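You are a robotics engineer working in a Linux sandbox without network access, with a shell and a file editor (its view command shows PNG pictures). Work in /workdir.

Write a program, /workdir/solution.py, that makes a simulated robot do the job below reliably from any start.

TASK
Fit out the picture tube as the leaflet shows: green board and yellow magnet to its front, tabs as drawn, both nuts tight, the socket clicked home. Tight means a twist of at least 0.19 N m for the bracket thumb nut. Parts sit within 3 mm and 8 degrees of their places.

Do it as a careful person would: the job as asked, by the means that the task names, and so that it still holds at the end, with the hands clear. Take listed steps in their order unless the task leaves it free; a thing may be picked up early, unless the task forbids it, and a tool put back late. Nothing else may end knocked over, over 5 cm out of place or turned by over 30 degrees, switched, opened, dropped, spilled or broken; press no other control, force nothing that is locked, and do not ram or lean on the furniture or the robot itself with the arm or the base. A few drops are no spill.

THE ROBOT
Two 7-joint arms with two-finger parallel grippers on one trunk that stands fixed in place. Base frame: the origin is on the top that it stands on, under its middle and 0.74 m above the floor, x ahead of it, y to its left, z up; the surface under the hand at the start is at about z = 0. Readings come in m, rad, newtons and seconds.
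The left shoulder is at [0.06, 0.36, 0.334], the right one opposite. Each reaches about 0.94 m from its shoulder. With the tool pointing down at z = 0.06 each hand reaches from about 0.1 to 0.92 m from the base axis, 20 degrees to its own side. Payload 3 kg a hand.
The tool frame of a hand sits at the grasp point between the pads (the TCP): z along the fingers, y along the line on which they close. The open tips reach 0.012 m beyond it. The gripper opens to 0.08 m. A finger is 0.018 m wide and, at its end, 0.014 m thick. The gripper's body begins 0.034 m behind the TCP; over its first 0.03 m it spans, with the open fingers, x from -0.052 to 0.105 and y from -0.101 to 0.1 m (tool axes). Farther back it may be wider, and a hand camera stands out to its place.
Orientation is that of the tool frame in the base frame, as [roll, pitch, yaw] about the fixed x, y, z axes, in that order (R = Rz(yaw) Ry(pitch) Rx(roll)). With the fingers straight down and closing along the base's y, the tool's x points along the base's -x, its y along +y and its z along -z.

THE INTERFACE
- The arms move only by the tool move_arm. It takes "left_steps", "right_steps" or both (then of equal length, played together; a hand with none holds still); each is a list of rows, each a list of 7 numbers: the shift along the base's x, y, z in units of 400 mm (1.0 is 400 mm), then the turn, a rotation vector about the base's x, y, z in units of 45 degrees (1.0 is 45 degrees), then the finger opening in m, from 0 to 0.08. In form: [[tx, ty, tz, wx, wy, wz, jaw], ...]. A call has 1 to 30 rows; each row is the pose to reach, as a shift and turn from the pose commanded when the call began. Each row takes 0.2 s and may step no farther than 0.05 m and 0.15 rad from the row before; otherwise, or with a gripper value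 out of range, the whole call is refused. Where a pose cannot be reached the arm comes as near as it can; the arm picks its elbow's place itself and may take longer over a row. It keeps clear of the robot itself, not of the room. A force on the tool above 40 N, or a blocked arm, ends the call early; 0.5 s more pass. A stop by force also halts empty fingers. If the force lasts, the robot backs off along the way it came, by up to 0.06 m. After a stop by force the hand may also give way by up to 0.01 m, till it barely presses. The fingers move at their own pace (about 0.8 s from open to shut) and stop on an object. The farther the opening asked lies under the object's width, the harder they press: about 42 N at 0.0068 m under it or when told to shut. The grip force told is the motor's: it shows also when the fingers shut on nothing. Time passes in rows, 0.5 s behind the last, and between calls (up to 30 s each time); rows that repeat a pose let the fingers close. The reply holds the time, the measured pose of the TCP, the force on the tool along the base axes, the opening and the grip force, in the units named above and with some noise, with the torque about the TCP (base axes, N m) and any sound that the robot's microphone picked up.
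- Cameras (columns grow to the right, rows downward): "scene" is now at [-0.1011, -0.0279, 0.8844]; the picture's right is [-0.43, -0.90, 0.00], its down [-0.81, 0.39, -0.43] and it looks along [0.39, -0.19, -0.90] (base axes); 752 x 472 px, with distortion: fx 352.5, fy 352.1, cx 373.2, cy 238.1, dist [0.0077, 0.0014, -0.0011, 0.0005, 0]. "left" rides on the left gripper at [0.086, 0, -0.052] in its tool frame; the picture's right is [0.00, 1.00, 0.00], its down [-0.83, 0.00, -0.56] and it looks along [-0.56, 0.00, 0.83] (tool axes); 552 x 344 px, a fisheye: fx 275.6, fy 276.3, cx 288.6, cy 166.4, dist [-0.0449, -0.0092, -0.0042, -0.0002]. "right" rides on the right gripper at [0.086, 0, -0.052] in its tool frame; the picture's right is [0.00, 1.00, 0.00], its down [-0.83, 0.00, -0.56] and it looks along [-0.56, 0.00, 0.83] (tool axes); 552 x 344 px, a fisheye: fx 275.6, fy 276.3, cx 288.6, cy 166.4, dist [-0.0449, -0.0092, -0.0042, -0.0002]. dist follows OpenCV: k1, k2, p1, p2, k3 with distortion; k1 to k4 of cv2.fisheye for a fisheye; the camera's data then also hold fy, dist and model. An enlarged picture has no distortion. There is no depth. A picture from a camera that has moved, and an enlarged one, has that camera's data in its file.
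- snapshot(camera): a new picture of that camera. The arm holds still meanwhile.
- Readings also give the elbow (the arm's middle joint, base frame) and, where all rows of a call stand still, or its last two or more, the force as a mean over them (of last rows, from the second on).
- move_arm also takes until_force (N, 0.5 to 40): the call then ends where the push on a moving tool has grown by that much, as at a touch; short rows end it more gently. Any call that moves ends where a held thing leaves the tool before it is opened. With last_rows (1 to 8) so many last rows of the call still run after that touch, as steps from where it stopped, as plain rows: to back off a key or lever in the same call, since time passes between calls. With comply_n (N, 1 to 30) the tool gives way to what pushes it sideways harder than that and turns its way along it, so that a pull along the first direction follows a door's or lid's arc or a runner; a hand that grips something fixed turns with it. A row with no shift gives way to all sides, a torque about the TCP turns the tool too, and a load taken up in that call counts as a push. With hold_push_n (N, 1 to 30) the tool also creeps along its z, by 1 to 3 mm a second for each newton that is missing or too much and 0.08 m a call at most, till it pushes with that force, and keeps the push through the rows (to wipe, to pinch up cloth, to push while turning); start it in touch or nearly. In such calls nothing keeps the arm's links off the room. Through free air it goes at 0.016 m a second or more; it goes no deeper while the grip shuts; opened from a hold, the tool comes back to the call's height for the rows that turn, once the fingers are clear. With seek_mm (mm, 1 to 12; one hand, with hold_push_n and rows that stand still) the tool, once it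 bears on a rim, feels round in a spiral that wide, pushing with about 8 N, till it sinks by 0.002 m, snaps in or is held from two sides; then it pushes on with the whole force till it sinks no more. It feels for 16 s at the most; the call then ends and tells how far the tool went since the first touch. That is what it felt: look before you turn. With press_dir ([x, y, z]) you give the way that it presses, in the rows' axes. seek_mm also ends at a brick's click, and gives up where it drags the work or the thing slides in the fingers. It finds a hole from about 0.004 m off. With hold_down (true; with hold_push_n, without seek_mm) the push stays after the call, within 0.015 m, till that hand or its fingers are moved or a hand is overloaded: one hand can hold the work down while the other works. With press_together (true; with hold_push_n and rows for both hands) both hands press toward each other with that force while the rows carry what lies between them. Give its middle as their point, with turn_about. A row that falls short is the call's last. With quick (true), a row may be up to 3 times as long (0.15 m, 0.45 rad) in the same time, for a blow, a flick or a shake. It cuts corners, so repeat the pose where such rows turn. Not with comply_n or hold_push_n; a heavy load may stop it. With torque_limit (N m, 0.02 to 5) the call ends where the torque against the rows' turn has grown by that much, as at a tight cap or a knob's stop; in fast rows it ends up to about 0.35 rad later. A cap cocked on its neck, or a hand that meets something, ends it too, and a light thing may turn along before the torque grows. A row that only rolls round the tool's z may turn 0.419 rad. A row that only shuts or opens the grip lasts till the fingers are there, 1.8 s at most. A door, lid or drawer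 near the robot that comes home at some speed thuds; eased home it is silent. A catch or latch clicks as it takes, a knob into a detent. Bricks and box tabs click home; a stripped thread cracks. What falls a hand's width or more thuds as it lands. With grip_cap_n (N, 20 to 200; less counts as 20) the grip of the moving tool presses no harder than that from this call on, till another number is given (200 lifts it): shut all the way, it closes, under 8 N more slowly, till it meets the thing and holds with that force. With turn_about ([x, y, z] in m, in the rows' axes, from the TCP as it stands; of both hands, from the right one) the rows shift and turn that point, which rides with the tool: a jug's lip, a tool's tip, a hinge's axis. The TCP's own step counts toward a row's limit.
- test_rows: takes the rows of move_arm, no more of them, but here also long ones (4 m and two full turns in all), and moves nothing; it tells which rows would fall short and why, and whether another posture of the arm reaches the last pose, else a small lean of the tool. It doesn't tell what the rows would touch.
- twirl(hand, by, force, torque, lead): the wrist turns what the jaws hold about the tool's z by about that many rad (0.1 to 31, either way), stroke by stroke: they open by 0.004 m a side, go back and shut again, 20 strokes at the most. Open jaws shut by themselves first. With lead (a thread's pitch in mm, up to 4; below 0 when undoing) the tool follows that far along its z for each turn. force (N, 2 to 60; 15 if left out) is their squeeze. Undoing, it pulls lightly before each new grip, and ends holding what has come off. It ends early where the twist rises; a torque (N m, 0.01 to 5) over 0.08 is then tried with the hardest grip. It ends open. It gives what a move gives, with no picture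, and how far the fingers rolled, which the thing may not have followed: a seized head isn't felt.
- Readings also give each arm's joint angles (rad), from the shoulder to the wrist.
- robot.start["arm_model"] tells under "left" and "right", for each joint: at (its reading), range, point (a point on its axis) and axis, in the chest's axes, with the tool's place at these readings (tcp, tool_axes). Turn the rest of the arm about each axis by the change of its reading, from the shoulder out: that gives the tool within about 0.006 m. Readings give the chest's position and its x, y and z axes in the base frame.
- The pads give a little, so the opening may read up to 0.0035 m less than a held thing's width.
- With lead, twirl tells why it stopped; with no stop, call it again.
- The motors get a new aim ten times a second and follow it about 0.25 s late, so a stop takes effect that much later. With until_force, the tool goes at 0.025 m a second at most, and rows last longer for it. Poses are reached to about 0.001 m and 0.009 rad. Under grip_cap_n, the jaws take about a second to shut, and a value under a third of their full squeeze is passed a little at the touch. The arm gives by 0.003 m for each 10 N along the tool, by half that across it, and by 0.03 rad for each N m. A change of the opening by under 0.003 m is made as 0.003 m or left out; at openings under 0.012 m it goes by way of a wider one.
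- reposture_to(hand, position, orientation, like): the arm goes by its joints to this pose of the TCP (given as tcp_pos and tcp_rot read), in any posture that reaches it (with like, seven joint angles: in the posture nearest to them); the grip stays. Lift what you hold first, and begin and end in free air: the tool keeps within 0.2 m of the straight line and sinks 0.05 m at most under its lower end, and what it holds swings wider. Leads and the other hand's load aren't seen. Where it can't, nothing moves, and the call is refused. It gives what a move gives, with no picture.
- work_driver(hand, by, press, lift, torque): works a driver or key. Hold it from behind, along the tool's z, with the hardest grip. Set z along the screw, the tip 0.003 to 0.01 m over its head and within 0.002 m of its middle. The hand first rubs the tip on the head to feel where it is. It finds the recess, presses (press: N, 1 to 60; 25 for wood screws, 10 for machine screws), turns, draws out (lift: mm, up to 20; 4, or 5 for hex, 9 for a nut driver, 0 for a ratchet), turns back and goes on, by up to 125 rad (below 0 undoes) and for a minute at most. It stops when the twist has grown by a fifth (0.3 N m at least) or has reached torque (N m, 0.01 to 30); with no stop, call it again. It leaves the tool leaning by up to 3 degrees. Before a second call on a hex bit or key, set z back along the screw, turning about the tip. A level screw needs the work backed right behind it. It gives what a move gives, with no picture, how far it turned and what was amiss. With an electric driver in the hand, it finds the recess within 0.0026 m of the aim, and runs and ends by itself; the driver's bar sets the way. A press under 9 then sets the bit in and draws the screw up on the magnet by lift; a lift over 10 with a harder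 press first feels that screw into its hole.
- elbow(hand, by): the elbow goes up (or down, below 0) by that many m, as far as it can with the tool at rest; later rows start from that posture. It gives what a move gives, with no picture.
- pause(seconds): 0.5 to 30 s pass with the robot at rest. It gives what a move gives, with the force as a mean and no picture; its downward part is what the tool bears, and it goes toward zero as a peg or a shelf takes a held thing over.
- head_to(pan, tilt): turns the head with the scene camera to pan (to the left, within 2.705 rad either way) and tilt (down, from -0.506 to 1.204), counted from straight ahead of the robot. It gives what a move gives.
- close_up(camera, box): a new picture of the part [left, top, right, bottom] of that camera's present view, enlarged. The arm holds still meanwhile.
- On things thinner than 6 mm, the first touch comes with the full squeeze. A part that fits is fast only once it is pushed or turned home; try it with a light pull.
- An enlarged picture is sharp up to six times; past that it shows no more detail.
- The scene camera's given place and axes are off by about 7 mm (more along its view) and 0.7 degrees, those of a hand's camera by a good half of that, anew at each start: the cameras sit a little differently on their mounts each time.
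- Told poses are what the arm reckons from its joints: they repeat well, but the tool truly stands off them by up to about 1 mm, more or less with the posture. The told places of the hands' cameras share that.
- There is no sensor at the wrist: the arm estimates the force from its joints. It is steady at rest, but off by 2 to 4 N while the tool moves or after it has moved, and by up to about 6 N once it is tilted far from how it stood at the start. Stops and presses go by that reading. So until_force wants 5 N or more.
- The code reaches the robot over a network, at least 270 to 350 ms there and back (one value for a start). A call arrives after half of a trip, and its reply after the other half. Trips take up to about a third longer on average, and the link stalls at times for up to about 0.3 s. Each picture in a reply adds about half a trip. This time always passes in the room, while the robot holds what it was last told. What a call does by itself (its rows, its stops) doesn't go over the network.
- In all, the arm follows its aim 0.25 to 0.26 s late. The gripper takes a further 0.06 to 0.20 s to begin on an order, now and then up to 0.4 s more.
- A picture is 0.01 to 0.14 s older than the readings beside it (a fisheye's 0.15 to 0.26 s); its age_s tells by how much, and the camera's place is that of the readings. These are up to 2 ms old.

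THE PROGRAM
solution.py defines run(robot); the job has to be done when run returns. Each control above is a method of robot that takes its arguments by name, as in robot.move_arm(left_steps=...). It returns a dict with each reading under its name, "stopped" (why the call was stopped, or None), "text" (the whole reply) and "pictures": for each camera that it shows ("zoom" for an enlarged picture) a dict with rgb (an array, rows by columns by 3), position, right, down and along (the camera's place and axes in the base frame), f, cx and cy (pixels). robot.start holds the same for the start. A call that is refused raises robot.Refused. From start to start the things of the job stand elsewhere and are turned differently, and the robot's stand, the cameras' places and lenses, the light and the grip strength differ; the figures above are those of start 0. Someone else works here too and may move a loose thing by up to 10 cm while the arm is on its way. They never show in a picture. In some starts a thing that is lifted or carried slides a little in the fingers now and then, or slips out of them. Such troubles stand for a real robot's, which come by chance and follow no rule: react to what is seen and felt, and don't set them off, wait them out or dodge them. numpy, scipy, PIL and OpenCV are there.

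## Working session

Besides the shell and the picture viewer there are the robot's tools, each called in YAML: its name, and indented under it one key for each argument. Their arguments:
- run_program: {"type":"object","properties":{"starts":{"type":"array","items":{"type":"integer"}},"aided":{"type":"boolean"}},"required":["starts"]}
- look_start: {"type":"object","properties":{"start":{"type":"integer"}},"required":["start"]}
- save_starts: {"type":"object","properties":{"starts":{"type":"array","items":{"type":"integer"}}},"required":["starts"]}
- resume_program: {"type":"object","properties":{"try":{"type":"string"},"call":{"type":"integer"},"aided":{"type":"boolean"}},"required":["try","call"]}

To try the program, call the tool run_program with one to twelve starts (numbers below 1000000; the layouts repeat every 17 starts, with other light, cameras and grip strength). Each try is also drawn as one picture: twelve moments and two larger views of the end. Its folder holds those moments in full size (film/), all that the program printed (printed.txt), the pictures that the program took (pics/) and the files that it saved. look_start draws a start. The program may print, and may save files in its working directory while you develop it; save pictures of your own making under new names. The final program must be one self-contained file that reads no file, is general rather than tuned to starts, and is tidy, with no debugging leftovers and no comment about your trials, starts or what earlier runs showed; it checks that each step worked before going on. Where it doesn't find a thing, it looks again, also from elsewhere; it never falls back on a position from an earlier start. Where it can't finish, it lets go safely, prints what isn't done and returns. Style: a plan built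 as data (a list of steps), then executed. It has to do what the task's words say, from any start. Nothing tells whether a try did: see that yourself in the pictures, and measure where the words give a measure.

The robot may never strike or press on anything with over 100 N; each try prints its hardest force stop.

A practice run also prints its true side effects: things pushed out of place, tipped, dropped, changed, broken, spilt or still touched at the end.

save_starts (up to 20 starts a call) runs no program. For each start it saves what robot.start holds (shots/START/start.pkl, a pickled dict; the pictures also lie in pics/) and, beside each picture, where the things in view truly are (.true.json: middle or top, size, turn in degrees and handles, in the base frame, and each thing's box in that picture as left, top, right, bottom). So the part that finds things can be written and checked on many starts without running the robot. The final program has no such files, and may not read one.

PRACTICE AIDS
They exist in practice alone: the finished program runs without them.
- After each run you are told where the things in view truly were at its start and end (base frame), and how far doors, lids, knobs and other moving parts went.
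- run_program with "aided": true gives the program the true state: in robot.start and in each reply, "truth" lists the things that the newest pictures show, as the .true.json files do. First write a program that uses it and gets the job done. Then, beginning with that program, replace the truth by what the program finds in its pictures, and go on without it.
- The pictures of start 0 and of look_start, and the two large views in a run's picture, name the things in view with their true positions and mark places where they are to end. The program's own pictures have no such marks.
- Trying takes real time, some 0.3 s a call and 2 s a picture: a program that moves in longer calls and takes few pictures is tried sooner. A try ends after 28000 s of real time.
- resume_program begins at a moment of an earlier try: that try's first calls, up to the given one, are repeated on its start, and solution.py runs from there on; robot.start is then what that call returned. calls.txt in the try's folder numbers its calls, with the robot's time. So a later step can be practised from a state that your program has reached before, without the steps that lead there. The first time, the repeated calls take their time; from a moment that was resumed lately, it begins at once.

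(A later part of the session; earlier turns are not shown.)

```bash
cd /workdir; cat src/i_job.py src/y_plan.py
```

```text
# ---------------------------------------------------------------- the job

WALL = Block((1.24, -.3), 0, (.5, 1.5), 1.5)
UNSEEN = Block((.64, -.3), 0, (.5, 1.5), Relief.CEILING)    # where things may stand, before the bench is known
LEFT_REST = np.array([.40, .38, .40])
SURVEY_HEIGHT = .35
LOOKOUTS = [(.30, -.70, 180, 38), (.36, -.58, 180, 15), (.30, -.45, 180, 38), (.36, -.33, 180, 15),
            (.30, -.20, 180, 38), (.36, -.08, 180, 15), (.30, .05, 180, 38)]        # x, y, the camera's side, lean
OVERLOOKS = [(.56, -.10, 0, 0), (.56, -.35, 0, 0), (.56, -.60, 0, 0), (.22, -.94, 180, 30)]     # to see behind things
TILE = (158, 0, 418, 260)                                   # the part of the picture that the fingers leave free
SEEN, SURE = 0.47, 0.55                                     # the share of edges that tells a part: close, from afar
KIT = .48                                                   # the tube's own parts lie within this distance of it
STROKE, SPIN_HEIGHT, TURNING_JAW = 1.56, .135, .034
WRENCH_STROKE, WRENCH_HEIGHT = 0.7, .129
TIGHT = 0.28                                                # N m as read: the task's 0.19, and the wrist's own drag
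BEAR_DOWN = 15                                              # N


def happens(outcomes, times):
    """Whether so many of the outcomes are true; no more of them are drawn than that takes."""
    return len(list(islice(filter(None, outcomes), times))) == times


class Job:
    """What is known of the bench, and the things that the robot can do on it."""

    def __init__(self, robot):
        self.robot, self.arm = robot, Arm(robot)
        self.eye, self.grips = Eye(self.arm), Grips(self.arm)
        self.bench = self.tube = self.relief = None
        self.tiles, self.wholes, self.rounds = [], [], 0    # the last pictures of the bench
        self.things, self.rests, self.strangers = None, [], []
        self.fitted = []                                    # the seats that have their part
        self.held = self.tool = None                        # the part in the hand, and the tool's pose in its frame

    # ------------------------------------------------------------ getting to know the bench

    def clear_left_hand(self):
        """Lift both hands over everything on the bench, and take the left one out of the way."""
        start = np.array(self.robot.start["left_tcp_pos"])
        way = [start, np.maximum(start, (-1, -1, LEFT_REST[2])), LEFT_REST]
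        rows = [p for a, b in zip(way, way[1:]) for p in np.linspace(a, b, int(np.linalg.norm(b - a) / .045) + 2)[1:]]
        reply = self.robot.move_arm(left_steps=[[*map(float, (p - start) / 0.4), 0, 0, 0, 0.08] for p in rows])
        if np.linalg.norm(reply["left_tcp_pos"] - LEFT_REST) > .05:
            raise Failed("the left hand didn't get there")
        if self.arm.T[2, 3] < SURVEY_HEIGHT - .02:
            self.arm.glide(at_height(self.arm.T, SURVEY_HEIGHT))

    def furnish(self, without=None):
        """Tell the arm what stands in the room."""
        room = [WALL, UNSEEN]
        if self.relief:
            room = [WALL, self.relief, *self.rests, *tube_obstacles(self.tube)]
            room += [o for s in self.fitted if s is not without for o in s.part.obstacles(s.pose(self.tube))]
            room += [o for t in self.things or [] if t is not without for o in t.part.obstacles(t.T)]
        self.arm.space.room = room

    def look_round(self):
        """Take pictures of the whole bench from above, each time from somewhat other places."""
        aside, turn = [(0, 0), (.05, 12), (-.05, -12)][self.rounds % 3]
        self.rounds, self.tiles, self.wholes = self.rounds + 1, [], []
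        self.furnish()
        if self.arm.jaw < .08:
            self.arm.set_jaw(.08)
        for k, (x, y, side, lean) in enumerate(LOOKOUTS + OVERLOOKS):
            try:
                self.arm.reach([tool_pose((x, y + aside, SURVEY_HEIGHT), (side + turn) * DEG, lean * DEG)])
            except NoWay:
                continue
            self.wholes.append(self.eye.whole())
            if k < len(LOOKOUTS):
                self.tiles.append(self.eye.cut(TILE))
        if not self.tiles:
            raise NoWay("the arm can't look at the bench")
        self.bench = bench_chroma(self.tiles)

    def map_bench(self):
        """Work out what stands on the bench, besides the robot, the tube and its parts."""
        self.relief = Relief(self.wholes + self.tiles, self.bench)
        foot = self.arm.kin.shoulder[:2]
        self.relief.leave_out([Pillar(foot - (x, 0), .095, 0) for x in (.005, .04, .08)] + [Pillar((0, 0), .05, 0)], .012)
        self.relief.leave_out([*tube_obstacles(self.tube), *self.rests], .015)
        self.relief.leave_out([o for t in self.things or [] for o in t.part.obstacles(t.T)], .015)
        self.furnish()

    def locate_tube(self):
        self.look_round()
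        self.tube = find_tube(self.tiles, self.bench)
        if self.tube is None:
            raise Failed("the tube wasn't seen")
        self.map_bench()

    def calibrate(self):
        """Find how the camera sits on the hand, from pictures of the tube from three sides."""
        cap, views = apply(self.tube, UP * CAP_TOP), []
        toward = azimuth_of(self.arm.kin.shoulder - cap) + self.arm.space.random.uniform(-5, 5) * DEG
        self.eye.mount = np.eye(4)
        for side, lean, distance in [(-60, 35, .15), (0, 45, .12), (60, 35, .15)]:
            self.arm.reach([self.eye.tool_to_see(cap, toward + side * DEG, lean * DEG, distance)])
            views.append(self.eye.zoom(np.vstack([apply(self.tube, STAND[:, 0]), cap]), .02))
        slack = (.01, .01, 0, 0, 0, .05) + 3 * (.004,) + 3 * (.006,)
        T, _ = fit_edges(views, STAND, self.tube, slack, .008)
        pins = [find_pins(view, T, .005) for view in views]
        if any(p is None for p in pins):
            raise Failed("the tube's pins weren't seen")
        marks = [(UP * PIN_TOP, view.project(p)) for view, p in zip(views, pins)]
        for view in views:
            view.T = view.told
        T, share = fit_edges(views, STAND, T, slack, .008, marks)
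        if share < 0.4:
            raise Failed("the pictures of the tube don't agree")
        self.tube, self.eye.mount = T, np.linalg.inv(views[0].told) @ views[0].T
        for view in self.tiles + self.wholes:
            view.T = view.told @ self.eye.mount

    def take_stock(self):
        """Find the parts that are still to be fitted, in the last pictures of the bench or else in new ones."""
        if not self.tiles:
            self.look_round()
            T = find_tube(self.tiles, self.bench)
            if T is not None and not np.allclose(T[:2, [0, 3]], self.tube[:2, [0, 3]], atol=(.04, .005)):
                self.tube = T
        wanted = [seat.part for seat in SEATS if seat not in self.fitted]
        taken, self.things = tube_obstacles(self.tube)[:1], []
        found = [(score, part, T) for part in dict.fromkeys(wanted) for score, T in find_parts(self.tiles, self.bench, part)]
        for score, part, T in sorted(found, key=lambda f: -f[0]):
            place = T[:3, 3] * (1, 1, 0)
            others = taken + [o for p, o in self.strangers if p is part]
            if (part in wanted and score > SURE and np.linalg.norm(place - self.tube[:3, 3]) < KIT
                    and nearest(others, place[None, None])[0] > 0):
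                wanted.remove(part)
                self.things.append(Thing(part, T))
                taken += part.obstacles(T)
                if T[2, 3] > 0 and not self.rests:
                    self.rests = [Block(place, azimuth_of(T[:3, 0]), REST_HALF, REST_TOP)]
        self.map_bench()
        self.tiles = []
        return wanted

    def locate_parts(self):
        missing = self.take_stock()
        if missing and self.rounds < 3:
            raise Failed("not seen: " + ", ".join(part.name for part in missing))

    # ------------------------------------------------------------ measuring

    def gauge_tube(self):
        """Measure the tube anew from where the hand is: its turn by the stand, its place by the pins."""
        view = self.eye.zoom(apply(self.tube, STAND[:, 0]), .015)
        T, share = fit_edges([view], STAND, self.tube, (.004, .004, .001, 0, 0, .03), .005)
        T = T if share > 0.15 else self.tube
        pins = find_pins(self.eye.zoom(apply(T, CAP[:, 0] + UP * CAP_TOP), .012), T, .008)
        if pins is None:
            self.things = None
            raise Failed("the tube's pins weren't seen")
        self.tube = level(pins * (1, 1, 0), azimuth_of(T[:3, 0]))

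    def visit_tube(self):
        """Go over the tube and measure it anew."""
        if self.things is None:
            self.take_stock()
        self.furnish()
        for _ in self.viewpoints(apply(self.tube, UP * CAP_TOP), .15):
            return self.gauge_tube()
        raise NoWay("the arm can't look at the tube")

    def gauge_hold(self):
        """Measure how the part sits in the hand."""
        part, T = self.held, self.arm.T @ np.linalg.inv(self.tool)
        view = self.eye.zoom(apply(T, part.outline()), .012)
        firm, loose = (.002, .002, .001, .005, .005), (.002, .002, .004, .1, .1)
        best, share = fit_part(view, self.bench, part, [T], loose if part is BRACKET else firm, 2 * MM)
        starts = [T, best]
        if share < 0.6:
            across = self.arm.T[:3, 1]
            for drop in (0, .004, .008):
                starts += [turned_like(part, S, T) for _, S in sightings(view, self.bench, part, T[:3, 3] - UP * drop, .012, 2)]
            starts += [pose(self.arm.T[:3, 3], across * tilt * DEG) @ pose(-self.arm.T[:3, 3]) @ T for tilt in (-20, -10, 10, 20)]
        other, more = fit_part(view, self.bench, part, starts, loose, 2 * MM)
        if more > share + 0.17:
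            best, share = other, more
        if share < 0.4:
            raise Failed(f"the {part.name} doesn't sit in the hand as it should")
        self.tool = np.linalg.inv(best) @ self.arm.T

    def holds(self):
        return abs(self.arm.width - 2 * self.held.radius) < .005 and self.arm.squeeze > 1

    def check_hold(self):
        if not self.holds():
            raise Failed(f"the {self.held.name} isn't in the hand")

    # ------------------------------------------------------------ moving parts

    def viewpoints(self, point, distance):
        """Take the camera to one side of a point after another, as far as the arm gets there."""
        toward = azimuth_of(self.arm.kin.shoulder - point)
        for side in (0, 50, -50, 100, -100):
            try:
                self.arm.reach([self.eye.tool_to_see(point, toward + side * DEG, 35 * DEG, distance)])
            except NoWay:
                continue
            yield True

    def look_at(self, thing):
        """A part's pose, from a close look at where it was: from here, and if need be from elsewhere."""
        part, share, T = thing.part, 0, None
        for _ in chain([None], islice(self.viewpoints(thing.T[:3, 3], .22), 2)):
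            view = self.eye.zoom(apply(thing.T, part.outline()), .016)
            share, T = max([(share, T)] + sightings(view, self.bench, part, thing.T[:3, 3], .014), key=lambda s: s[0])
            if share > SEEN:
                return T
        self.things = None
        if share > 0.25:
            self.strangers.append((part, Pillar(T[:3, 3], .004, 1)))
        raise Failed(f"the {part.name} isn't where it was")

    def pick(self, thing, choice):
        """Look at a part from close by, take it and lift it."""
        arm, part, tool = self.arm, thing.part, choice.grip.tool_on(thing.part)
        hover = [shifted(choice.start @ tool, UP * HOVER * t) for t in (1, .5)]
        self.furnish()
        arm.set_jaw(choice.grip.opening(part))
        arm.reach(hover)
        T = self.look_at(thing)
        if not np.allclose(arm.T, hover[0], atol=.03):
            arm.reach(hover)
        thing.T = T = turned_like(part, at_height(T, thing.T[2, 3]), choice.start)
        self.furnish(without=thing)
        if np.linalg.norm(turn_between(T, choice.start)) > 15 * DEG or not self.grips.take(part, T, choice.grip):
            raise Failed(f"the {part.name} lies otherwise than it seemed")
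        arm.glide(shifted(T @ tool, UP * (part.height + .012)))
        arm.lower(T @ tool, until_force=10)
        if np.linalg.norm((arm.T - T @ tool)[:3, 3]) > .0035:
            self.things = None
            raise Bumped(f"the hand met something beside the {part.name}")
        arm.shut(part.squeezes)
        centred = shifted(T, arm.T[:3, 1] * (arm.T[:3, 1] @ (arm.T - T)[:3, 3]))
        self.held, self.tool = part, np.linalg.inv(centred) @ arm.T
        self.things = [t for t in self.things if t is not thing]
        self.check_hold()
        arm.load = apply(np.linalg.inv(self.tool), part.outline())
        arm.nudge(UP * HOVER)
        self.check_hold()

    def release(self):
        self.arm.set_jaw(self.held.opening())
        self.held = self.arm.load = None

    def free_spots(self, count=3):
        """Places on the bench with much room round them, where the arm works easily."""
        grid = plane(np.array([.3, -.3, 0]), .4, .02).reshape(-1, 3)
        radius = np.linalg.norm(grid[:, :2] - self.arm.kin.shoulder[:2], axis=1)
        grid = grid[(radius > .28) & (radius < .5) & (grid[:, 0] > .15)]
        room = nearest(self.arm.space.room, grid[:, None], within=.12) - 0.1 * np.linalg.norm(grid - self.tube[:3, 3], axis=1)
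        spots = []
        for spot in grid[np.argsort(-room)]:
            if len(spots) < count and all(np.linalg.norm(spot - other) > .08 for other in spots):
                spots.append(spot)
        return spots

    def places_for(self, thing):
        """Poses to which a part may be moved: the bracket stays on its rest, where it has one."""
        if thing.T[2, 3] > 0:
            rest = level((*self.rests[0].centre, REST_TOP), azimuth_of(thing.T[:3, 0]))
            return [rest @ level((along, 0, 0), turn * DEG) for turn in (0, 15, -15, 30, -30, 45, -45)
                    for along in (0, -.02, .02)]
        return [level(spot, turn * DEG) for spot in [thing.T[:3, 3], *self.free_spots()] for turn in range(0, 360, 30)]

    def lay_down(self, T=None):
        """Set the held part on the bench: at T, or else wherever there is room."""
        arm, part = self.arm, self.held
        self.furnish()
        if T is None:
            places = [level(spot, turn * DEG) for spot in self.free_spots() for turn in range(0, 360, 30)]
            T = max(places, key=lambda T: self.grips.at_bench(T @ self.tool, part.opening()))
        arm.reach([shifted(T @ self.tool, UP * HOVER * t) for t in (1, .5)])
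        self.check_hold()
        arm.nudge(-UP * HOVER / 2)
        arm.lower(shifted(T @ self.tool, -UP * MM), until_force=8)
        self.release()
        arm.nudge(UP * HOVER)
        if self.things is not None:
            self.things.append(Thing(part, T))

    def ways(self, seat, thing):
        """The best way to fit a part as it lies and, where that is hard, the best way to move it first."""
        self.furnish(without=thing)
        fits = self.grips.for_tube(seat, self.tube, thing.T[2, 3])
        direct = self.grips.direct(thing.part, thing.T, fits)
        if not fits or direct.score > min(.05, 0.5 * fits[0].score):
            return direct, Choice()
        return direct, self.grips.by_way_of(thing.part, thing.T, fits, self.places_for(thing))

    def fetch(self, seat):
        """Take a part in a grip that can fit it, if need be after moving it to a better place; gives its goal."""
        part = seat.part
        if not any(t.part is part for t in self.things or []):
            self.take_stock()
        for moves in range(3):
            ways = [(*self.ways(seat, thing), thing) for thing in self.things if thing.part is part]
            if not ways:
                raise Failed(f"the {part.name} wasn't seen")
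            direct, detour, thing = max(ways, key=lambda way: max(way[0].score, 0.3 * way[1].score))
            if direct.score > (0 if moves else 0.6 * detour.score):
                self.pick(thing, direct)
                return direct.goal
            if not detour.score:
                break
            self.pick(thing, detour)
            self.lay_down(detour.goal)
        raise NoWay(f"the arm can't take the {part.name}")

    # ------------------------------------------------------------ fitting

    def underside(self):
        return (self.arm.T @ np.linalg.inv(self.tool))[2, 3]

    def thread(self, seat, goal, miss):
        """Measure the held part against the tube and lower it to its seat; tells whether it got there."""
        arm, part = self.arm, self.held
        self.gauge_hold()
        self.gauge_tube()
        goal = shifted(turned_like(part, seat.pose(self.tube), goal), miss[0] * heading(azimuth_of(arm.T[:3, 0])) + miss[1] * arm.T[:3, 1])
        self.furnish()
        if not self.grips.score(self.grips.way_in(seat, goal, self.tool, self.tube), 2 * part.radius + .008):
            raise NoWay(f"the {part.name} can't be fitted as it sits in the hand")
        low = THREAD_START if part is NUT else lowest(seat, self.tool)
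        arm.glide(at_height(goal, CARRY + .002) @ self.tool)
        for height in (*seat.gates, low - (0 if low > seat.height and part is not NUT else .004)):
            arm.lower(at_height(goal, height) @ self.tool, until_force=8)
            self.check_hold()
            if arm.stopped:
                break
        return self.underside() < low + .003

    def click_home(self):
        """Press the socket till it clicks, and try it with a light pull."""
        for push in (12, 20, 28):
            self.arm.lower(shifted(self.arm.T, -UP * .016), step=MM, until_force=push)
            self.arm.glide(shifted(self.arm.T, UP * .009), step=MM, until_force=7)
            if self.arm.stopped and self.underside() < SEATS[-1].height + .003:
                return self.arm.lower(shifted(self.arm.T, -UP * .008), step=MM, until_force=8)
        raise Failed("the socket didn't click home")

    def fit(self, seat):
        """Fetch a part, put it on the tube, and see that it sits as it should."""
        arm, part = self.arm, seat.part
        if seat not in self.fitted:
            goal = self.fetch(seat)
            self.furnish()
            arm.reach(self.grips.way_in(seat, goal, self.tool, self.tube))
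            for miss in [(0, 0), (0, 0), (.7, 0), (-.7, 0), (0, .7), (0, -.7)]:
                self.check_hold()
                if self.thread(seat, goal, np.array(miss) * MM):
                    break
                arm.nudge(UP * (CARRY + .002 - self.underside()))
                arm.glide(beside(part, goal, self.tool, self.tube) @ self.tool)
            else:
                raise Failed(f"the {part.name} doesn't go on")
            if part is SOCKET:
                self.click_home()
            rise = CARRY + .01 - self.underside()
            self.release()
            self.fitted.append(seat)
            arm.nudge(UP * rise)
        self.inspect(seat)

    def sight(self, seat, heights):
        """Where a picture shows a part on the tube, at about one of `heights`: its pose, or None."""
        part, T = seat.part, seat.pose(self.tube)
        view = self.eye.zoom(apply(at_height(T, heights[0]), part.outline()), .012)
        T, share = fit_part(view, self.bench, part, [at_height(T, z) for z in heights], (.001, .001, .003, 0, 0), 2 * MM)
        return T if share > 0.35 else None

    def inspect(self, seat):
        """See that a part sits where it belongs: from where the hand is, and if need be from elsewhere."""
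        height = THREAD_START if seat.part is NUT else seat.height
        self.furnish()
        for elsewhere in chain([False], self.viewpoints(at_height(seat.pose(self.tube), height)[:3, 3], .17)):
            if elsewhere:
                self.gauge_tube()
            T = self.sight(seat, [height])
            if T is not None and abs(T[2, 3] - height) < .003 and abs(turn_between(seat.pose(self.tube), T)[2]) < 6 * DEG:
                return
        raise Failed(f"the {seat.part.name} doesn't sit as it should")

    def sight_nut(self, seat):
        """Where the nut between the open fingers is."""
        nut = self.sight(seat, np.linspace(seat.height, THREAD_START, 5))
        if nut is None:
            raise Failed("the nut isn't on its stud")
        return nut[:3, 3]

    def tighten(self, seat):
        """Come to a nut from the side, run it down and pull it tight."""
        self.visit_tube()
        arm, centre = self.arm, at_height(seat.pose(self.tube), SPIN_HEIGHT)[:3, 3]
        outward = azimuth_of(centre - self.tube[:3, 3])
        way = [tool_pose(centre + heading(outward) * d, outward) for d in (.05, .025, 0)]
        self.furnish(without=seat)
        arm.set_jaw(NUT.opening())
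        arm.reach(way + [tool_pose(centre, outward + t * STROKE) for t in (.25, .5, .25, 0, -.25, -.5)])
        try:
            arm.glide(way[-1], step=.01, until_force=8)
            if arm.stopped:
                raise Bumped("the hand met something beside the nut")
            arm.glide(tool_pose((*self.sight_nut(seat)[:2], SPIN_HEIGHT), outward + STROKE / 2))
            arm.set_jaw(TURNING_JAW)
            seated = (self.spin_nut(seat) < seat.height + .0012 for _ in range(16))
            if not happens(seated, times=3):
                raise Failed("the nut doesn't come down")
            if not happens((self.wrench_nut(outward, rows=4, torque_limit=TIGHT) for _ in range(16)), times=2):
                raise Failed("the nut doesn't get tight")
            for _ in range(3):                              # a stop by torque may turn the nut back a little
                self.wrench_nut(outward, rows=12)
        finally:
            arm.set_jaw(NUT.opening())
            arm.glide(tool_pose((*arm.T[:2, 3], SPIN_HEIGHT), outward))
            arm.glide(way[0], step=.015)

    def take_nut(self):
        """Shut the fingers on the nut; gives the shift that eases the push from the side, as the tube stands loose."""
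        shift = self.arm.yield_for(0)
        if abs(self.arm.width - 2 * NUT.radius) > .004:
            raise Failed("the nut isn't between the fingers")
        return shift

    def spin_nut(self, seat):
        """Turn the nut by three strokes, and see how high it then is."""
        arm, start = self.arm, azimuth_of(self.arm.T[:3, 0])

        def roll(shift, begin, end, jaw):
            return [(shift, -UP * (begin + (end - begin) * t), jaw) for t in (0, .25, .5, .75, 1, 1)]

        arm.play(roll(self.take_nut(), 0, STROKE, 0))
        shift = UP * (SPIN_HEIGHT - arm.T[2, 3]) - arm.yield_for(TURNING_JAW)
        back = wrap(azimuth_of(arm.T[:3, 0]) - start)
        again = roll(shift, back, back + STROKE, 0) + roll(shift, back + STROKE, back, TURNING_JAW)
        arm.play(roll(shift, 0, back, TURNING_JAW) + 2 * again)
        return self.sight_nut(seat)[2]

    def wrench_nut(self, outward, rows, **options):
        """Take the nut low and turn it by a short stroke; tells whether the twist stopped that.

        The hand bears down meanwhile, so that the pads carry more twist before they slip.
        """
        arm, start = self.arm, tool_pose((*self.arm.T[:2, 3], WRENCH_HEIGHT), outward + WRENCH_STROKE / 2)
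        arm.glide(start)
        shift = self.take_nut()
        turns = np.r_[np.zeros(5), np.linspace(0, WRENCH_STROKE, rows + 1), WRENCH_STROKE]
        arm.play([(shift, -UP * turn, 0) for turn in turns], hold_push_n=BEAR_DOWN, **options)
        resisted = "torque" in (arm.stopped or "")
        unbend = UP * np.clip(arm.force[2], 0, BEAR_DOWN) * SPRING[2]
        arm.play([(unbend, STILL, jaw) for jaw in (0, TURNING_JAW, TURNING_JAW)])
        return resisted

    # ------------------------------------------------------------ after trouble, and at the end

    def back_off(self):
        """Get the hand empty and clear of everything."""
        arm = self.arm
        if self.held and not self.holds():
            self.release()
            self.things = None
        near_tube = self.tube is not None and np.linalg.norm(arm.T[:2, 3] - self.tube[:2, 3]) < .1
        rise = (CARRY + .035 if near_tube else HOVER + .02) - arm.T[2, 3]
        if rise > 0:
            arm.nudge(UP * rise, until_force=15)
        if self.held:
            self.lay_down()

    def withdraw(self):
        self.furnish()
        self.arm.reach([tool_pose((*self.arm.T[:2, 3], SURVEY_HEIGHT), azimuth_of(self.arm.T[:3, 0]), 30 * DEG)])

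# ---------------------------------------------------------------- the plan

TAB = 47.5 * DEG                    # from the tube's front to each centring ring's tab, as the leaflet draws them
NUTS = [Seat(NUT, .113, post=post, gates=(STUD_TOP + .004,)) for post in (1, -1)]
SEATS = [Seat(CUSHION, .068), Seat(YOKE, .076), Seat(BRACKET, .108, 90 * DEG, gates=(.168, STUD_TOP + .004)), *NUTS,
         Seat(RED, .113, -TAB), Seat(BLUE, .121, TAB), Seat(MAGNET, .129), Seat(TRAP, .143),
         Seat(SOCKET, .164, gates=(PIN_TOP + .003,))]

PLAN = [("take the left hand out of the way", Job.clear_left_hand),
        ("find the tube", Job.locate_tube),
        ("calibrate the hand's camera", Job.calibrate),
        ("find the parts", Job.locate_parts),
        *[(f"fit the {seat}", Job.fit, seat) for seat in SEATS[:5]],
        *[(f"tighten the {seat}", Job.tighten, seat) for seat in NUTS],
        *[(f"fit the {seat}", Job.fit, seat) for seat in SEATS[5:]],
        ("take the hand clear", Job.withdraw)]
ATTEMPTS = 5


def attempt(job, name, action, *arguments):
    """Do one step; after trouble, get clear and try again. Tells whether it worked."""
    for tried in range(ATTEMPTS):
        try:
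            if tried:
                job.back_off()
            action(job, *arguments)
            return True
        except (Failed, job.robot.Refused) as trouble:
            print(f"{name}: {trouble}")
    return False


def run(robot):
    job = Job(robot)
    for k, step in enumerate(PLAN):
        if not attempt(job, *step):
            attempt(job, "let go", Job.back_off)
            print("Not done: " + "; ".join(name for name, *_ in PLAN[k:]))
            return
    print("The picture tube is fitted out.")
```

```bash
cd /workdir; cat src/e_view.py src/f_scene.py src/h_eye.py
```

```text
# ---------------------------------------------------------------- pictures

FAINT = 0.3                         # the step in tone for each pixel that counts half as an edge


class View:
    """A picture with its camera; `mount` corrects the camera's told pose."""

    def __init__(self, picture, mount=np.eye(4)):
        self.rgb = picture["rgb"].astype(np.float32)
        self.focal = np.array([picture["f"], picture.get("fy", picture["f"])])
        self.centre, self.bend = np.array([picture["cx"], picture["cy"]]), picture.get("dist")
        axes = Rotation.from_matrix(np.c_[picture["right"], picture["down"], picture["along"]])
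        self.told = pose(picture["position"], axes.as_rotvec())
        self.T = self.told @ mount
        self.tone = cv2.GaussianBlur(np.sqrt(self.rgb + 4), (0, 0), 0.7)

    def project(self, points):
        """Pixels of points in the base frame."""
        p = (points - self.T[:3, 3]) @ self.T[:3, :3]
        if self.bend is None:
            return self.centre + self.focal * p[..., :2] / np.maximum(p[..., 2:], 1e-6)
        off = np.hypot(p[..., :1], p[..., 1:2]) + 1e-12
        angle = np.arctan2(off, p[..., 2:])
        bent = angle * np.polyval([*self.bend[::-1], 1], np.minimum(angle, 1.2) ** 2)
        return self.centre + self.focal * p[..., :2] * bent / off

    def inside(self, pixels, border=2):
        return np.all((pixels > border) & (pixels < np.array(self.rgb.shape[1::-1]) - 1 - border), -1)

    def scale(self, point):
        """Pixels for each metre at a point."""
        across = np.cross(point - self.T[:3, 3], self.T[:3, 1])
        return np.linalg.norm(self.project(point + MM * across / np.linalg.norm(across)) - self.project(point)) / MM

    def chroma(self, points):
        return chroma_of(sample(self.rgb, self.project(points)))

    def aim(self, height=0.0):
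        """The point at a height that shows in the middle of the picture (of a fisheye: on its axis)."""
        ray = np.zeros(2) if self.bend is not None else (np.array(self.rgb.shape[1::-1]) / 2 - self.centre) / self.focal
        ray = self.T[:3, :3] @ np.r_[ray, 1]
        return self.T[:3, 3] + ray * (height - self.T[2, 3]) / ray[2]


def chroma_of(rgb):
    """Log ratios of red and of blue to green."""
    logs = np.log(rgb + 3)
    return logs[..., [0, 2]] - logs[..., 1:2]


def within(chroma, colour):
    return np.all((chroma > np.array(colour)[:, 0]) & (chroma < np.array(colour)[:, 1]), -1)


def sample(image, pixels):
    """The image's values at an array of pixel positions."""
    rows = np.clip(pixels, -9, 9999).astype(np.float32).reshape(len(pixels), -1, 2)
    values = cv2.remap(image, rows, None, cv2.INTER_LINEAR, borderMode=cv2.BORDER_REPLICATE)
    return values.reshape(pixels.shape[:-1] + image.shape[2:])


def plane(centre, reach, step):
    """A level square grid of points; its rows run along y and its columns along x."""
    ticks = np.arange(-np.ceil(reach / step), np.ceil(reach / step) + 1) * step
    return np.stack(np.broadcast_arrays(ticks[None], ticks[:, None], 0), -1) + centre


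def edge_peaks(view, edges, T, reach):
    """Where the picture has an edge across each edge point, within `reach` pixels.

    Gives the points that face the camera, their normals in the picture, the pixels found and a weight for each.
    """
    sight = apply(np.linalg.inv(T), view.T[:3, 3]) - edges[:, 0]
    edges = edges[(sight * edges[:, 2]).sum(1) > np.minimum(0.1 * np.linalg.norm(sight, axis=1), sight[:, 2] - MM)]
    pixels = view.project(apply(T, edges[:, 0]))
    tangent = view.project(apply(T, edges[:, 0] + 0.1 * MM * edges[:, 1])) - pixels
    tangent /= np.linalg.norm(tangent, axis=1, keepdims=True)
    normal = tangent[:, ::-1] * (1, -1)
    offsets = np.arange(-np.ceil(reach) - 1.5, np.ceil(reach) + 1.6, 0.5)
    line = pixels[:, None] + offsets[:, None] * normal[:, None]
    profile = sum(sample(view.tone, line + k * tangent[:, None]) for k in (-1, 0, 1)) / 3
    slope, offsets = np.linalg.norm(profile[:, 2:] - profile[:, :-2], axis=-1), offsets[2:-2]
    before, here, after = slope[:, :-2], slope[:, 1:-1], slope[:, 2:]
    strength = np.where((here >= before) & (here > after), here ** 2 / (here ** 2 + FAINT ** 2), 0)
    k = np.arange(len(here)), np.argmax(strength * here ** 0.3 * np.exp(-(offsets / reach) ** 2), axis=1)
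    between = np.clip((after - before)[k] / np.maximum(2 * here - before - after, 1e-6)[k], -1, 1) / 4
    return edges[:, 0], normal, pixels + (offsets[k[1]] + between)[:, None] * normal, strength[k] * view.inside(pixels)


def fit_edges(views, edges, T, slack, reach, marks=None):
    """Move a shape from T till its edges lie on those in the pictures: (pose, share of the edges that were found).

    `slack` tells how far it may be off along and about its own axes (0 holds it); six more numbers free the
    camera's mount likewise, and the views are then left corrected. The edges may at first be `reach` off.
    `marks` gives for each view a point of the shape and its pixel.
    """
    slack = np.r_[slack, np.zeros(12 - len(slack))]
    free, middle = slack > 0, edges[:, 0].mean(0)
    cameras, scales = [v.T for v in views], np.array([v.scale(apply(T, middle)) for v in views])

    def move(x):
        d = np.zeros(12)
        d[free] = x * slack[free]
        for view, camera in zip(views, cameras):
            view.T = camera @ pose(d[6:9], d[9:])
        return T @ pose(middle + d[:3], d[3:6]) @ pose(-middle)

    def misses(x):
        at = move(x)
        return np.concatenate([((v.project(apply(at, points)) - found) * normal).sum(1)
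                               for v, (points, normal, found, _) in zip(views, peaks)]
                              + [v.project(apply(at, point)) - found for v, (point, found) in zip(views, marks or [])])

    x = np.zeros(free.sum())
    for narrow in (1, 1, .6, .4, .25, .15, .15):
        at, widths = move(x), np.maximum(1.5, reach * narrow * scales)
        peaks = [edge_peaks(v, edges, at, width) for v, width in zip(views, widths)]
        counts = [len(p[3]) for p in peaks]
        strength, widths = np.concatenate([p[3] for p in peaks]), np.repeat(widths, counts)
        for _ in range(3):
            miss = misses(x)
            weights = np.full(len(miss), 4.0)
            weights[:len(widths)] = np.sqrt(strength / (widths ** 2 + (2.5 * miss[:len(widths)]) ** 2))
            J = np.array([misses(x + 1e-3 * e) - miss for e in np.eye(len(x))]) * weights / 1e-3
            x = x - np.linalg.solve(J @ J.T + np.eye(len(x)), J @ (miss * weights) + x)
    close = np.exp(-(misses(x)[:len(widths)] / np.repeat(np.maximum(1, 0.3 * MM * scales), counts)) ** 2)
    return move(x), (strength * close).mean()


def edge_field(view, grid, step):
    """The direction of the edges on a level grid, as complex numbers of twice their angle and of size up to 1."""
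    pixels = view.project(grid)
    blur = max(0.3, 0.45 * step * view.scale(grid.mean((0, 1))))
    flat = sample(cv2.GaussianBlur(view.tone, (0, 0), blur), pixels)
    slope = cv2.Sobel(flat, -1, 1, 0, scale=1 / 8) + 1j * cv2.Sobel(flat, -1, 0, 1, scale=1 / 8)
    power = (abs(slope) ** 2).sum(-1)
    faint = FAINT * min(1, step * view.scale(grid.mean((0, 1))))
    return (slope ** 2).sum(-1) / (power + 0.5 * cv2.GaussianBlur(power, (0, 0), 2) + faint ** 2) * view.inside(pixels)


def match_edges(field, edges, step, turn=0):
    """For each place on the grid of an edge field, how well the edges match there, seen from above."""
    place, along = (np.exp(1j * turn) * (edges[:, k, 0] + 1j * edges[:, k, 1]) for k in (0, 1))
    size = int(abs(place).max() / step) + 2
    kernel = np.zeros((2 * size + 1,) * 2, complex)
    np.add.at(kernel, tuple(np.rint(v / step).astype(int) + size for v in (place.imag, place.real)), -along ** 2)
    return sum(cv2.filter2D(np.float32(f(field)), -1, np.float32(f(kernel))) for f in (np.real, np.imag)) / len(edges)


def search_edges(view, edges, centre, reach, step, turns=(0,), keep=4):
    """Level poses at the height of `centre` in which the shape's topmost edges best match the picture."""
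    height = edges[:, 0, 2].max()
    edges = edges[edges[:, 0, 2] > height - 1.6 * MM]
    grid = plane(centre + UP * height, reach + np.linalg.norm(edges[:, 0, :2], axis=1).max(), step)
    field = edge_field(view, grid, step)
    best, turned = np.zeros(field.shape), np.zeros(field.shape)
    for turn in turns:
        match = match_edges(field, edges, step, turn)
        turned, best = np.where(match > best, turn, turned), np.maximum(match, best)
    near = abs(grid[..., :2] - centre[:2]).max(-1) <= reach
    rows, columns = np.nonzero((best == ndimage.maximum_filter(best, 5)) & near & (best > 0.1))
    order = np.argsort(-best[rows, columns])[:keep]
    return [level(grid[r, c] - UP * height, turned[r, c]) for r, c in zip(rows[order], columns[order])]


def find_pins(view, tube, reach):
    """The middle of the tips of the tube's pins, within `reach` of where the pose `tube` has it, or None.

    The tips show as bright spots, unless they lie in the shade; the cap's rim below them is a second cue.
    """
    step, middle = 0.125 * MM, apply(tube, UP * PIN_TOP)
    grid = plane(middle, reach + .013, step)
    flat = cv2.GaussianBlur(sample(view.tone.mean(-1), view.project(grid)), (0, 0), 3.2)
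    (yy, xy), xx = np.gradient(np.gradient(flat, axis=0)), np.gradient(np.gradient(flat, axis=1), axis=1)
    spots = np.sqrt(np.maximum(-(xx + yy) / 2 - np.hypot((xx - yy) / 2, xy), 0) / 0.05)
    match = np.mean([np.roll(np.tanh(spots), (-round(y / step), -round(x / step)), (0, 1))
                     for x, y, _ in PINS @ tube[:3, :3].T], 0)
    rim = match_edges(edge_field(view, grid + UP * (CAP_TOP - PIN_TOP), step), CAP, step)
    match = np.where(np.linalg.norm(grid - middle, axis=-1) < reach, match + 0.5 * rim, 0)
    best = np.unravel_index(match.argmax(), match.shape)
    rival = match[np.linalg.norm(grid - grid[best], axis=-1) > 1.5 * MM].max()
    return grid[best] if match[best] > max(0.6, 1.3 * rival) else None

# ---------------------------------------------------------------- reading the scene

PLAIN = 0.3                         # how plainly the colour of a nose has to show


def bench_chroma(views):
    """The chroma of the green bench, from the greener pixels of the pictures."""
    pixels = np.concatenate([chroma_of(cv2.blur(v.rgb, (3, 3)))[::3, ::3].reshape(-1, 2) for v in views])
    return np.median(pixels[pixels[:, 0] < np.percentile(pixels[:, 0], 30)], 0) + (.015, 0)


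def find_tube(views, bench):
    """The tube's pose from pictures of the bench, by its stand and the red spot on its front, or None."""
    found = []
    for view in views:
        for T in search_edges(view, STAND, view.aim(), .2, 1.5 * MM, np.arange(0, 180, 2) * DEG, keep=3):
            if within(view.chroma(apply(T, STAND_FACE)) - bench, BEIGE).mean() > 0.5:
                found.append(fit_edges([view], STAND, T, (.003, .003, .004, 0, 0, .03), .002))
    T, share = max(found, key=lambda f: f[1], default=(None, 0))
    if share < 0.45:
        return None
    ways = [level(T[:3, 3] * (1, 1, 0), azimuth_of(side * T[:3, 0])) for side in (1, -1)]
    red = [sum(within(v.chroma(apply(T, ANODE)) - bench, SCARLET).mean() for v in views) for T in ways]
    return ways[int(np.argmax(red))] if abs(red[0] - red[1]) > 0.2 else None


def turn_to_nose(views, bench, part, T):
    """T turned to where the colour and the edges of the part's nose show, and how plainly its colour does."""
    n, turns = part.nose, np.arange(720) * 0.5 * DEG
    spin = (T[:3, :3] @ Rotation.from_rotvec(turns[:, None] * UP).as_matrix()).transpose(0, 2, 1)
    patch = box_points((part.radius + MM, n.reach - MM / 2), (MM / 2 - n.half, n.half - MM / 2), (n.top, n.top), 1.5 * MM)
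    rim = np.vstack([oblong(part.radius, n.reach - bevel, n.half - bevel, n.top, sides=3) for bevel in (0, .8 * MM)])
    patch, places, along = patch @ spin + T[:3, 3], rim[:, 0] @ spin + T[:3, 3], rim[:, 1] @ spin
    tints, edges = [], []
    for view in [view for view in views if view.inside(view.project(patch)).mean() > 0.8]:
        step = max(0.25 * MM, 0.8 / view.scale(T[:3, 3]))
        steep, flat = (((sample(view.tone, view.project(places + way * step))
                         - sample(view.tone, view.project(places - way * step))) ** 2).sum(-1)
                       for way in (np.cross(along, T[:3, 2]), along))
        edges.append(((steep - flat) / (steep + flat + 4 * FAINT ** 2)).mean(1))
        tints.append(np.tanh(np.maximum((view.chroma(patch) - bench) @ n.tint, 0) / 0.2).mean(1))
    if not tints:
        return T, 0
    tint = np.mean(tints, 0)
    best = ndimage.gaussian_filter1d(tint + 0.5 * np.mean(edges, 0), 2, mode="wrap").argmax()
    return T @ level((0, 0, 0), turns[best]), tint[best] - np.median(tint)


def fit_part(view, bench, part, starts, slack, reach):
    """The best fit of a part's edges from some poses; `slack` leaves out the turn about its own axis."""
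    slack = (*slack, .08 if part.symmetry > 1 else 0)
    T, share = max((fit_edges([view], part.edges(), T, slack, reach) for T in starts), key=lambda fit: fit[1])
    if part.nose:
        T, plain = turn_to_nose([view], bench, part, T)
        share *= plain > PLAIN
    return T, share


def sightings(view, bench, part, centre, reach, keep=4):
    """Where a picture shows the part, level and within `reach` of `centre`: [(share of its edges, pose)]."""
    step = np.clip(0.9 / view.scale(centre + UP * part.height), 0.3 * MM, 1.2 * MM)
    turns = {BRACKET: np.arange(0, 180, 1.5), SOCKET: np.arange(0, 45, 5)}.get(part, np.zeros(1)) * DEG
    found = []
    for T in search_edges(view, np.vstack(part.rims), centre, reach, step * (1 + (part is BRACKET)), turns, keep):
        if within(view.chroma(apply(T, circle(part.face, part.height)[:, 0])) - bench, part.colour).mean() < 0.5:
            continue
        T, plain = turn_to_nose([view], bench, part, T) if part.nose else (T, 1)
        if plain > PLAIN:
            found.append(fit_part(view, bench, part, [T], (.002, .002, .001, 0, 0), 1.2 * MM)[::-1])
    return sorted(found, key=lambda f: -f[0])


def find_parts(views, bench, part):
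    """Where pictures of the bench show a part: [(score, pose)], the best first."""
    seen = sorted([s for v in views for z in part.lies_at for s in sightings(v, bench, part, v.aim(z), .27, keep=10)],
                  key=lambda s: -s[0])
    found = []
    while seen:
        T = seen[0][1]
        same = [np.linalg.norm(other[:2, 3] - T[:2, 3]) < .01 for _, other in seen]
        shares, seen = [s[0] for s, alike in zip(seen, same) if alike], [s for s, alike in zip(seen, same) if not alike]
        T[2, 3] = min(part.lies_at, key=lambda z: abs(z - T[2, 3]))
        if part.nose:
            T = turn_to_nose(views, bench, part, T)[0]
        found.append((shares[0] + 0.25 * sum(shares[1:2]), T))
    return sorted(found, key=lambda f: -f[0])


class Relief:
    """Whatever stands on the bench: the room that no line of sight to bare bench has passed through."""
    STEP, LOW, HIGH = .005, np.array([0, -1.1, 0]), np.array([.76, .5, .38])
    CEILING = .28                   # nothing on the bench is higher
    SLENDER = 1.45                  # nor higher than that many times its width

    def __init__(self, views, bench):
        xs, ys, self.zs = (np.arange(a, b, self.STEP) for a, b in zip(self.LOW, self.HIGH))
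        self.floor = np.stack(np.meshgrid(xs, ys, [0], indexing="ij"), -1)[:, :, 0]
        self.centre, self.radius, self.top = (self.LOW + self.HIGH)[:2] / 2, 1, self.CEILING + .02
        bare = [(v, self.bare(v, bench)) for v in views]
        taken = ~self.clear(bare, self.floor)
        full = np.zeros(taken.shape + (int(self.CEILING / self.STEP),), bool)
        full[taken] = ~self.clear(bare, self.floor[taken][:, None] + UP * self.zs[:full.shape[2], None])
        labels, _ = ndimage.label(full)
        heights = (np.isin(labels, labels[taken, 0]) * np.arange(1, full.shape[2] + 1)).max(-1) * self.STEP
        patches, n = ndimage.label(taken)
        width = 2 * self.STEP * ndimage.maximum(ndimage.distance_transform_edt(taken), patches, np.arange(n + 1))
        self.heights, self.field = np.minimum(heights, self.SLENDER * width[patches]), None

    @staticmethod
    def bare(view, bench):
        """The pixels that show bare bench."""
        rgb = cv2.blur(view.rgb, (3, 3))
        green = np.uint8(within(chroma_of(rgb) - bench, BENCH) & (rgb[..., 1] > 20))
        green = cv2.morphologyEx(green, cv2.MORPH_OPEN, np.ones((5, 5)))
        _, labels, stats, _ = cv2.connectedComponentsWithStats(green, connectivity=4)
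        return green * (stats[:, cv2.CC_STAT_AREA] > 600)[labels]

    @staticmethod
    def clear(bare, points):
        seen = np.zeros(points.shape[:-1], bool)
        for view, mask in bare:
            pixels = view.project(points[~seen])
            inside = view.inside(pixels)
            inside[inside] = mask[tuple(np.rint(pixels[inside]).astype(int).T[::-1])]
            seen[~seen] = inside
        return seen

    def leave_out(self, obstacles, margin):
        """Forget what is known better as these obstacles."""
        for o in obstacles:
            self.heights[o.distance(self.floor - UP) < margin] = 0
        self.field = None

    def distance(self, p):
        if self.field is None:
            heights = ndimage.grey_opening(self.heights, 2)
            heights = np.maximum(heights, ndimage.maximum_filter(heights, 3) * (heights > 0))
            free = self.zs >= heights[..., None]
            self.field = np.float32((ndimage.distance_transform_edt(free) - 0.5) * self.STEP)
            self.field -= np.float32(np.clip((self.zs - .08) * 0.1, 0, .012))
        index = (p - self.LOW) / self.STEP
        gap = ndimage.map_coordinates(self.field, np.moveaxis(index, -1, 0), order=1, mode="nearest")
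        return np.hypot(np.maximum(gap, 0), np.maximum(self.LOW[0] - .015 - p[..., 0], 0)) + np.minimum(gap, 0)

# ---------------------------------------------------------------- the hand's camera

class Eye:
    """The right hand's camera."""

    def __init__(self, arm):
        self.arm, self.mount = arm, np.eye(4)
        self.lens = View(arm.robot.start["pictures"]["right"])
        self.on_tool = np.linalg.inv(arm.T) @ self.lens.told

    def whole(self):
        return View(self.arm.robot.snapshot(camera="right")["pictures"]["right"], self.mount)

    def cut(self, box):
        reply = self.arm.robot.close_up(camera="right", box=[float(side) for side in box])
        return View(reply["pictures"]["zoom"], self.mount)

    def zoom(self, points, margin):
        """An enlarged picture of some points, with a margin round them."""
        self.lens.T = self.arm.T @ self.on_tool @ self.mount
        pixels, size = self.lens.project(points), np.array(self.lens.rgb.shape[1::-1])
        half = np.clip(np.ptp(pixels, axis=0).max() / 2 + margin * self.lens.scale(points.mean(0)), 40, size[1] / 2 - 1)
        middle = np.clip((pixels.min(0) + pixels.max(0)) / 2, half + .5, size - half - .5)
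        return self.cut([*middle - half, *middle + half])

    def tool_to_see(self, point, azimuth, lean, distance):
        """The tool's pose at which the camera looks at a point from a distance."""
        T = tool_pose((0, 0, 0), azimuth, lean)
        return shifted(T, point - apply(T @ self.on_tool, UP * distance))
```

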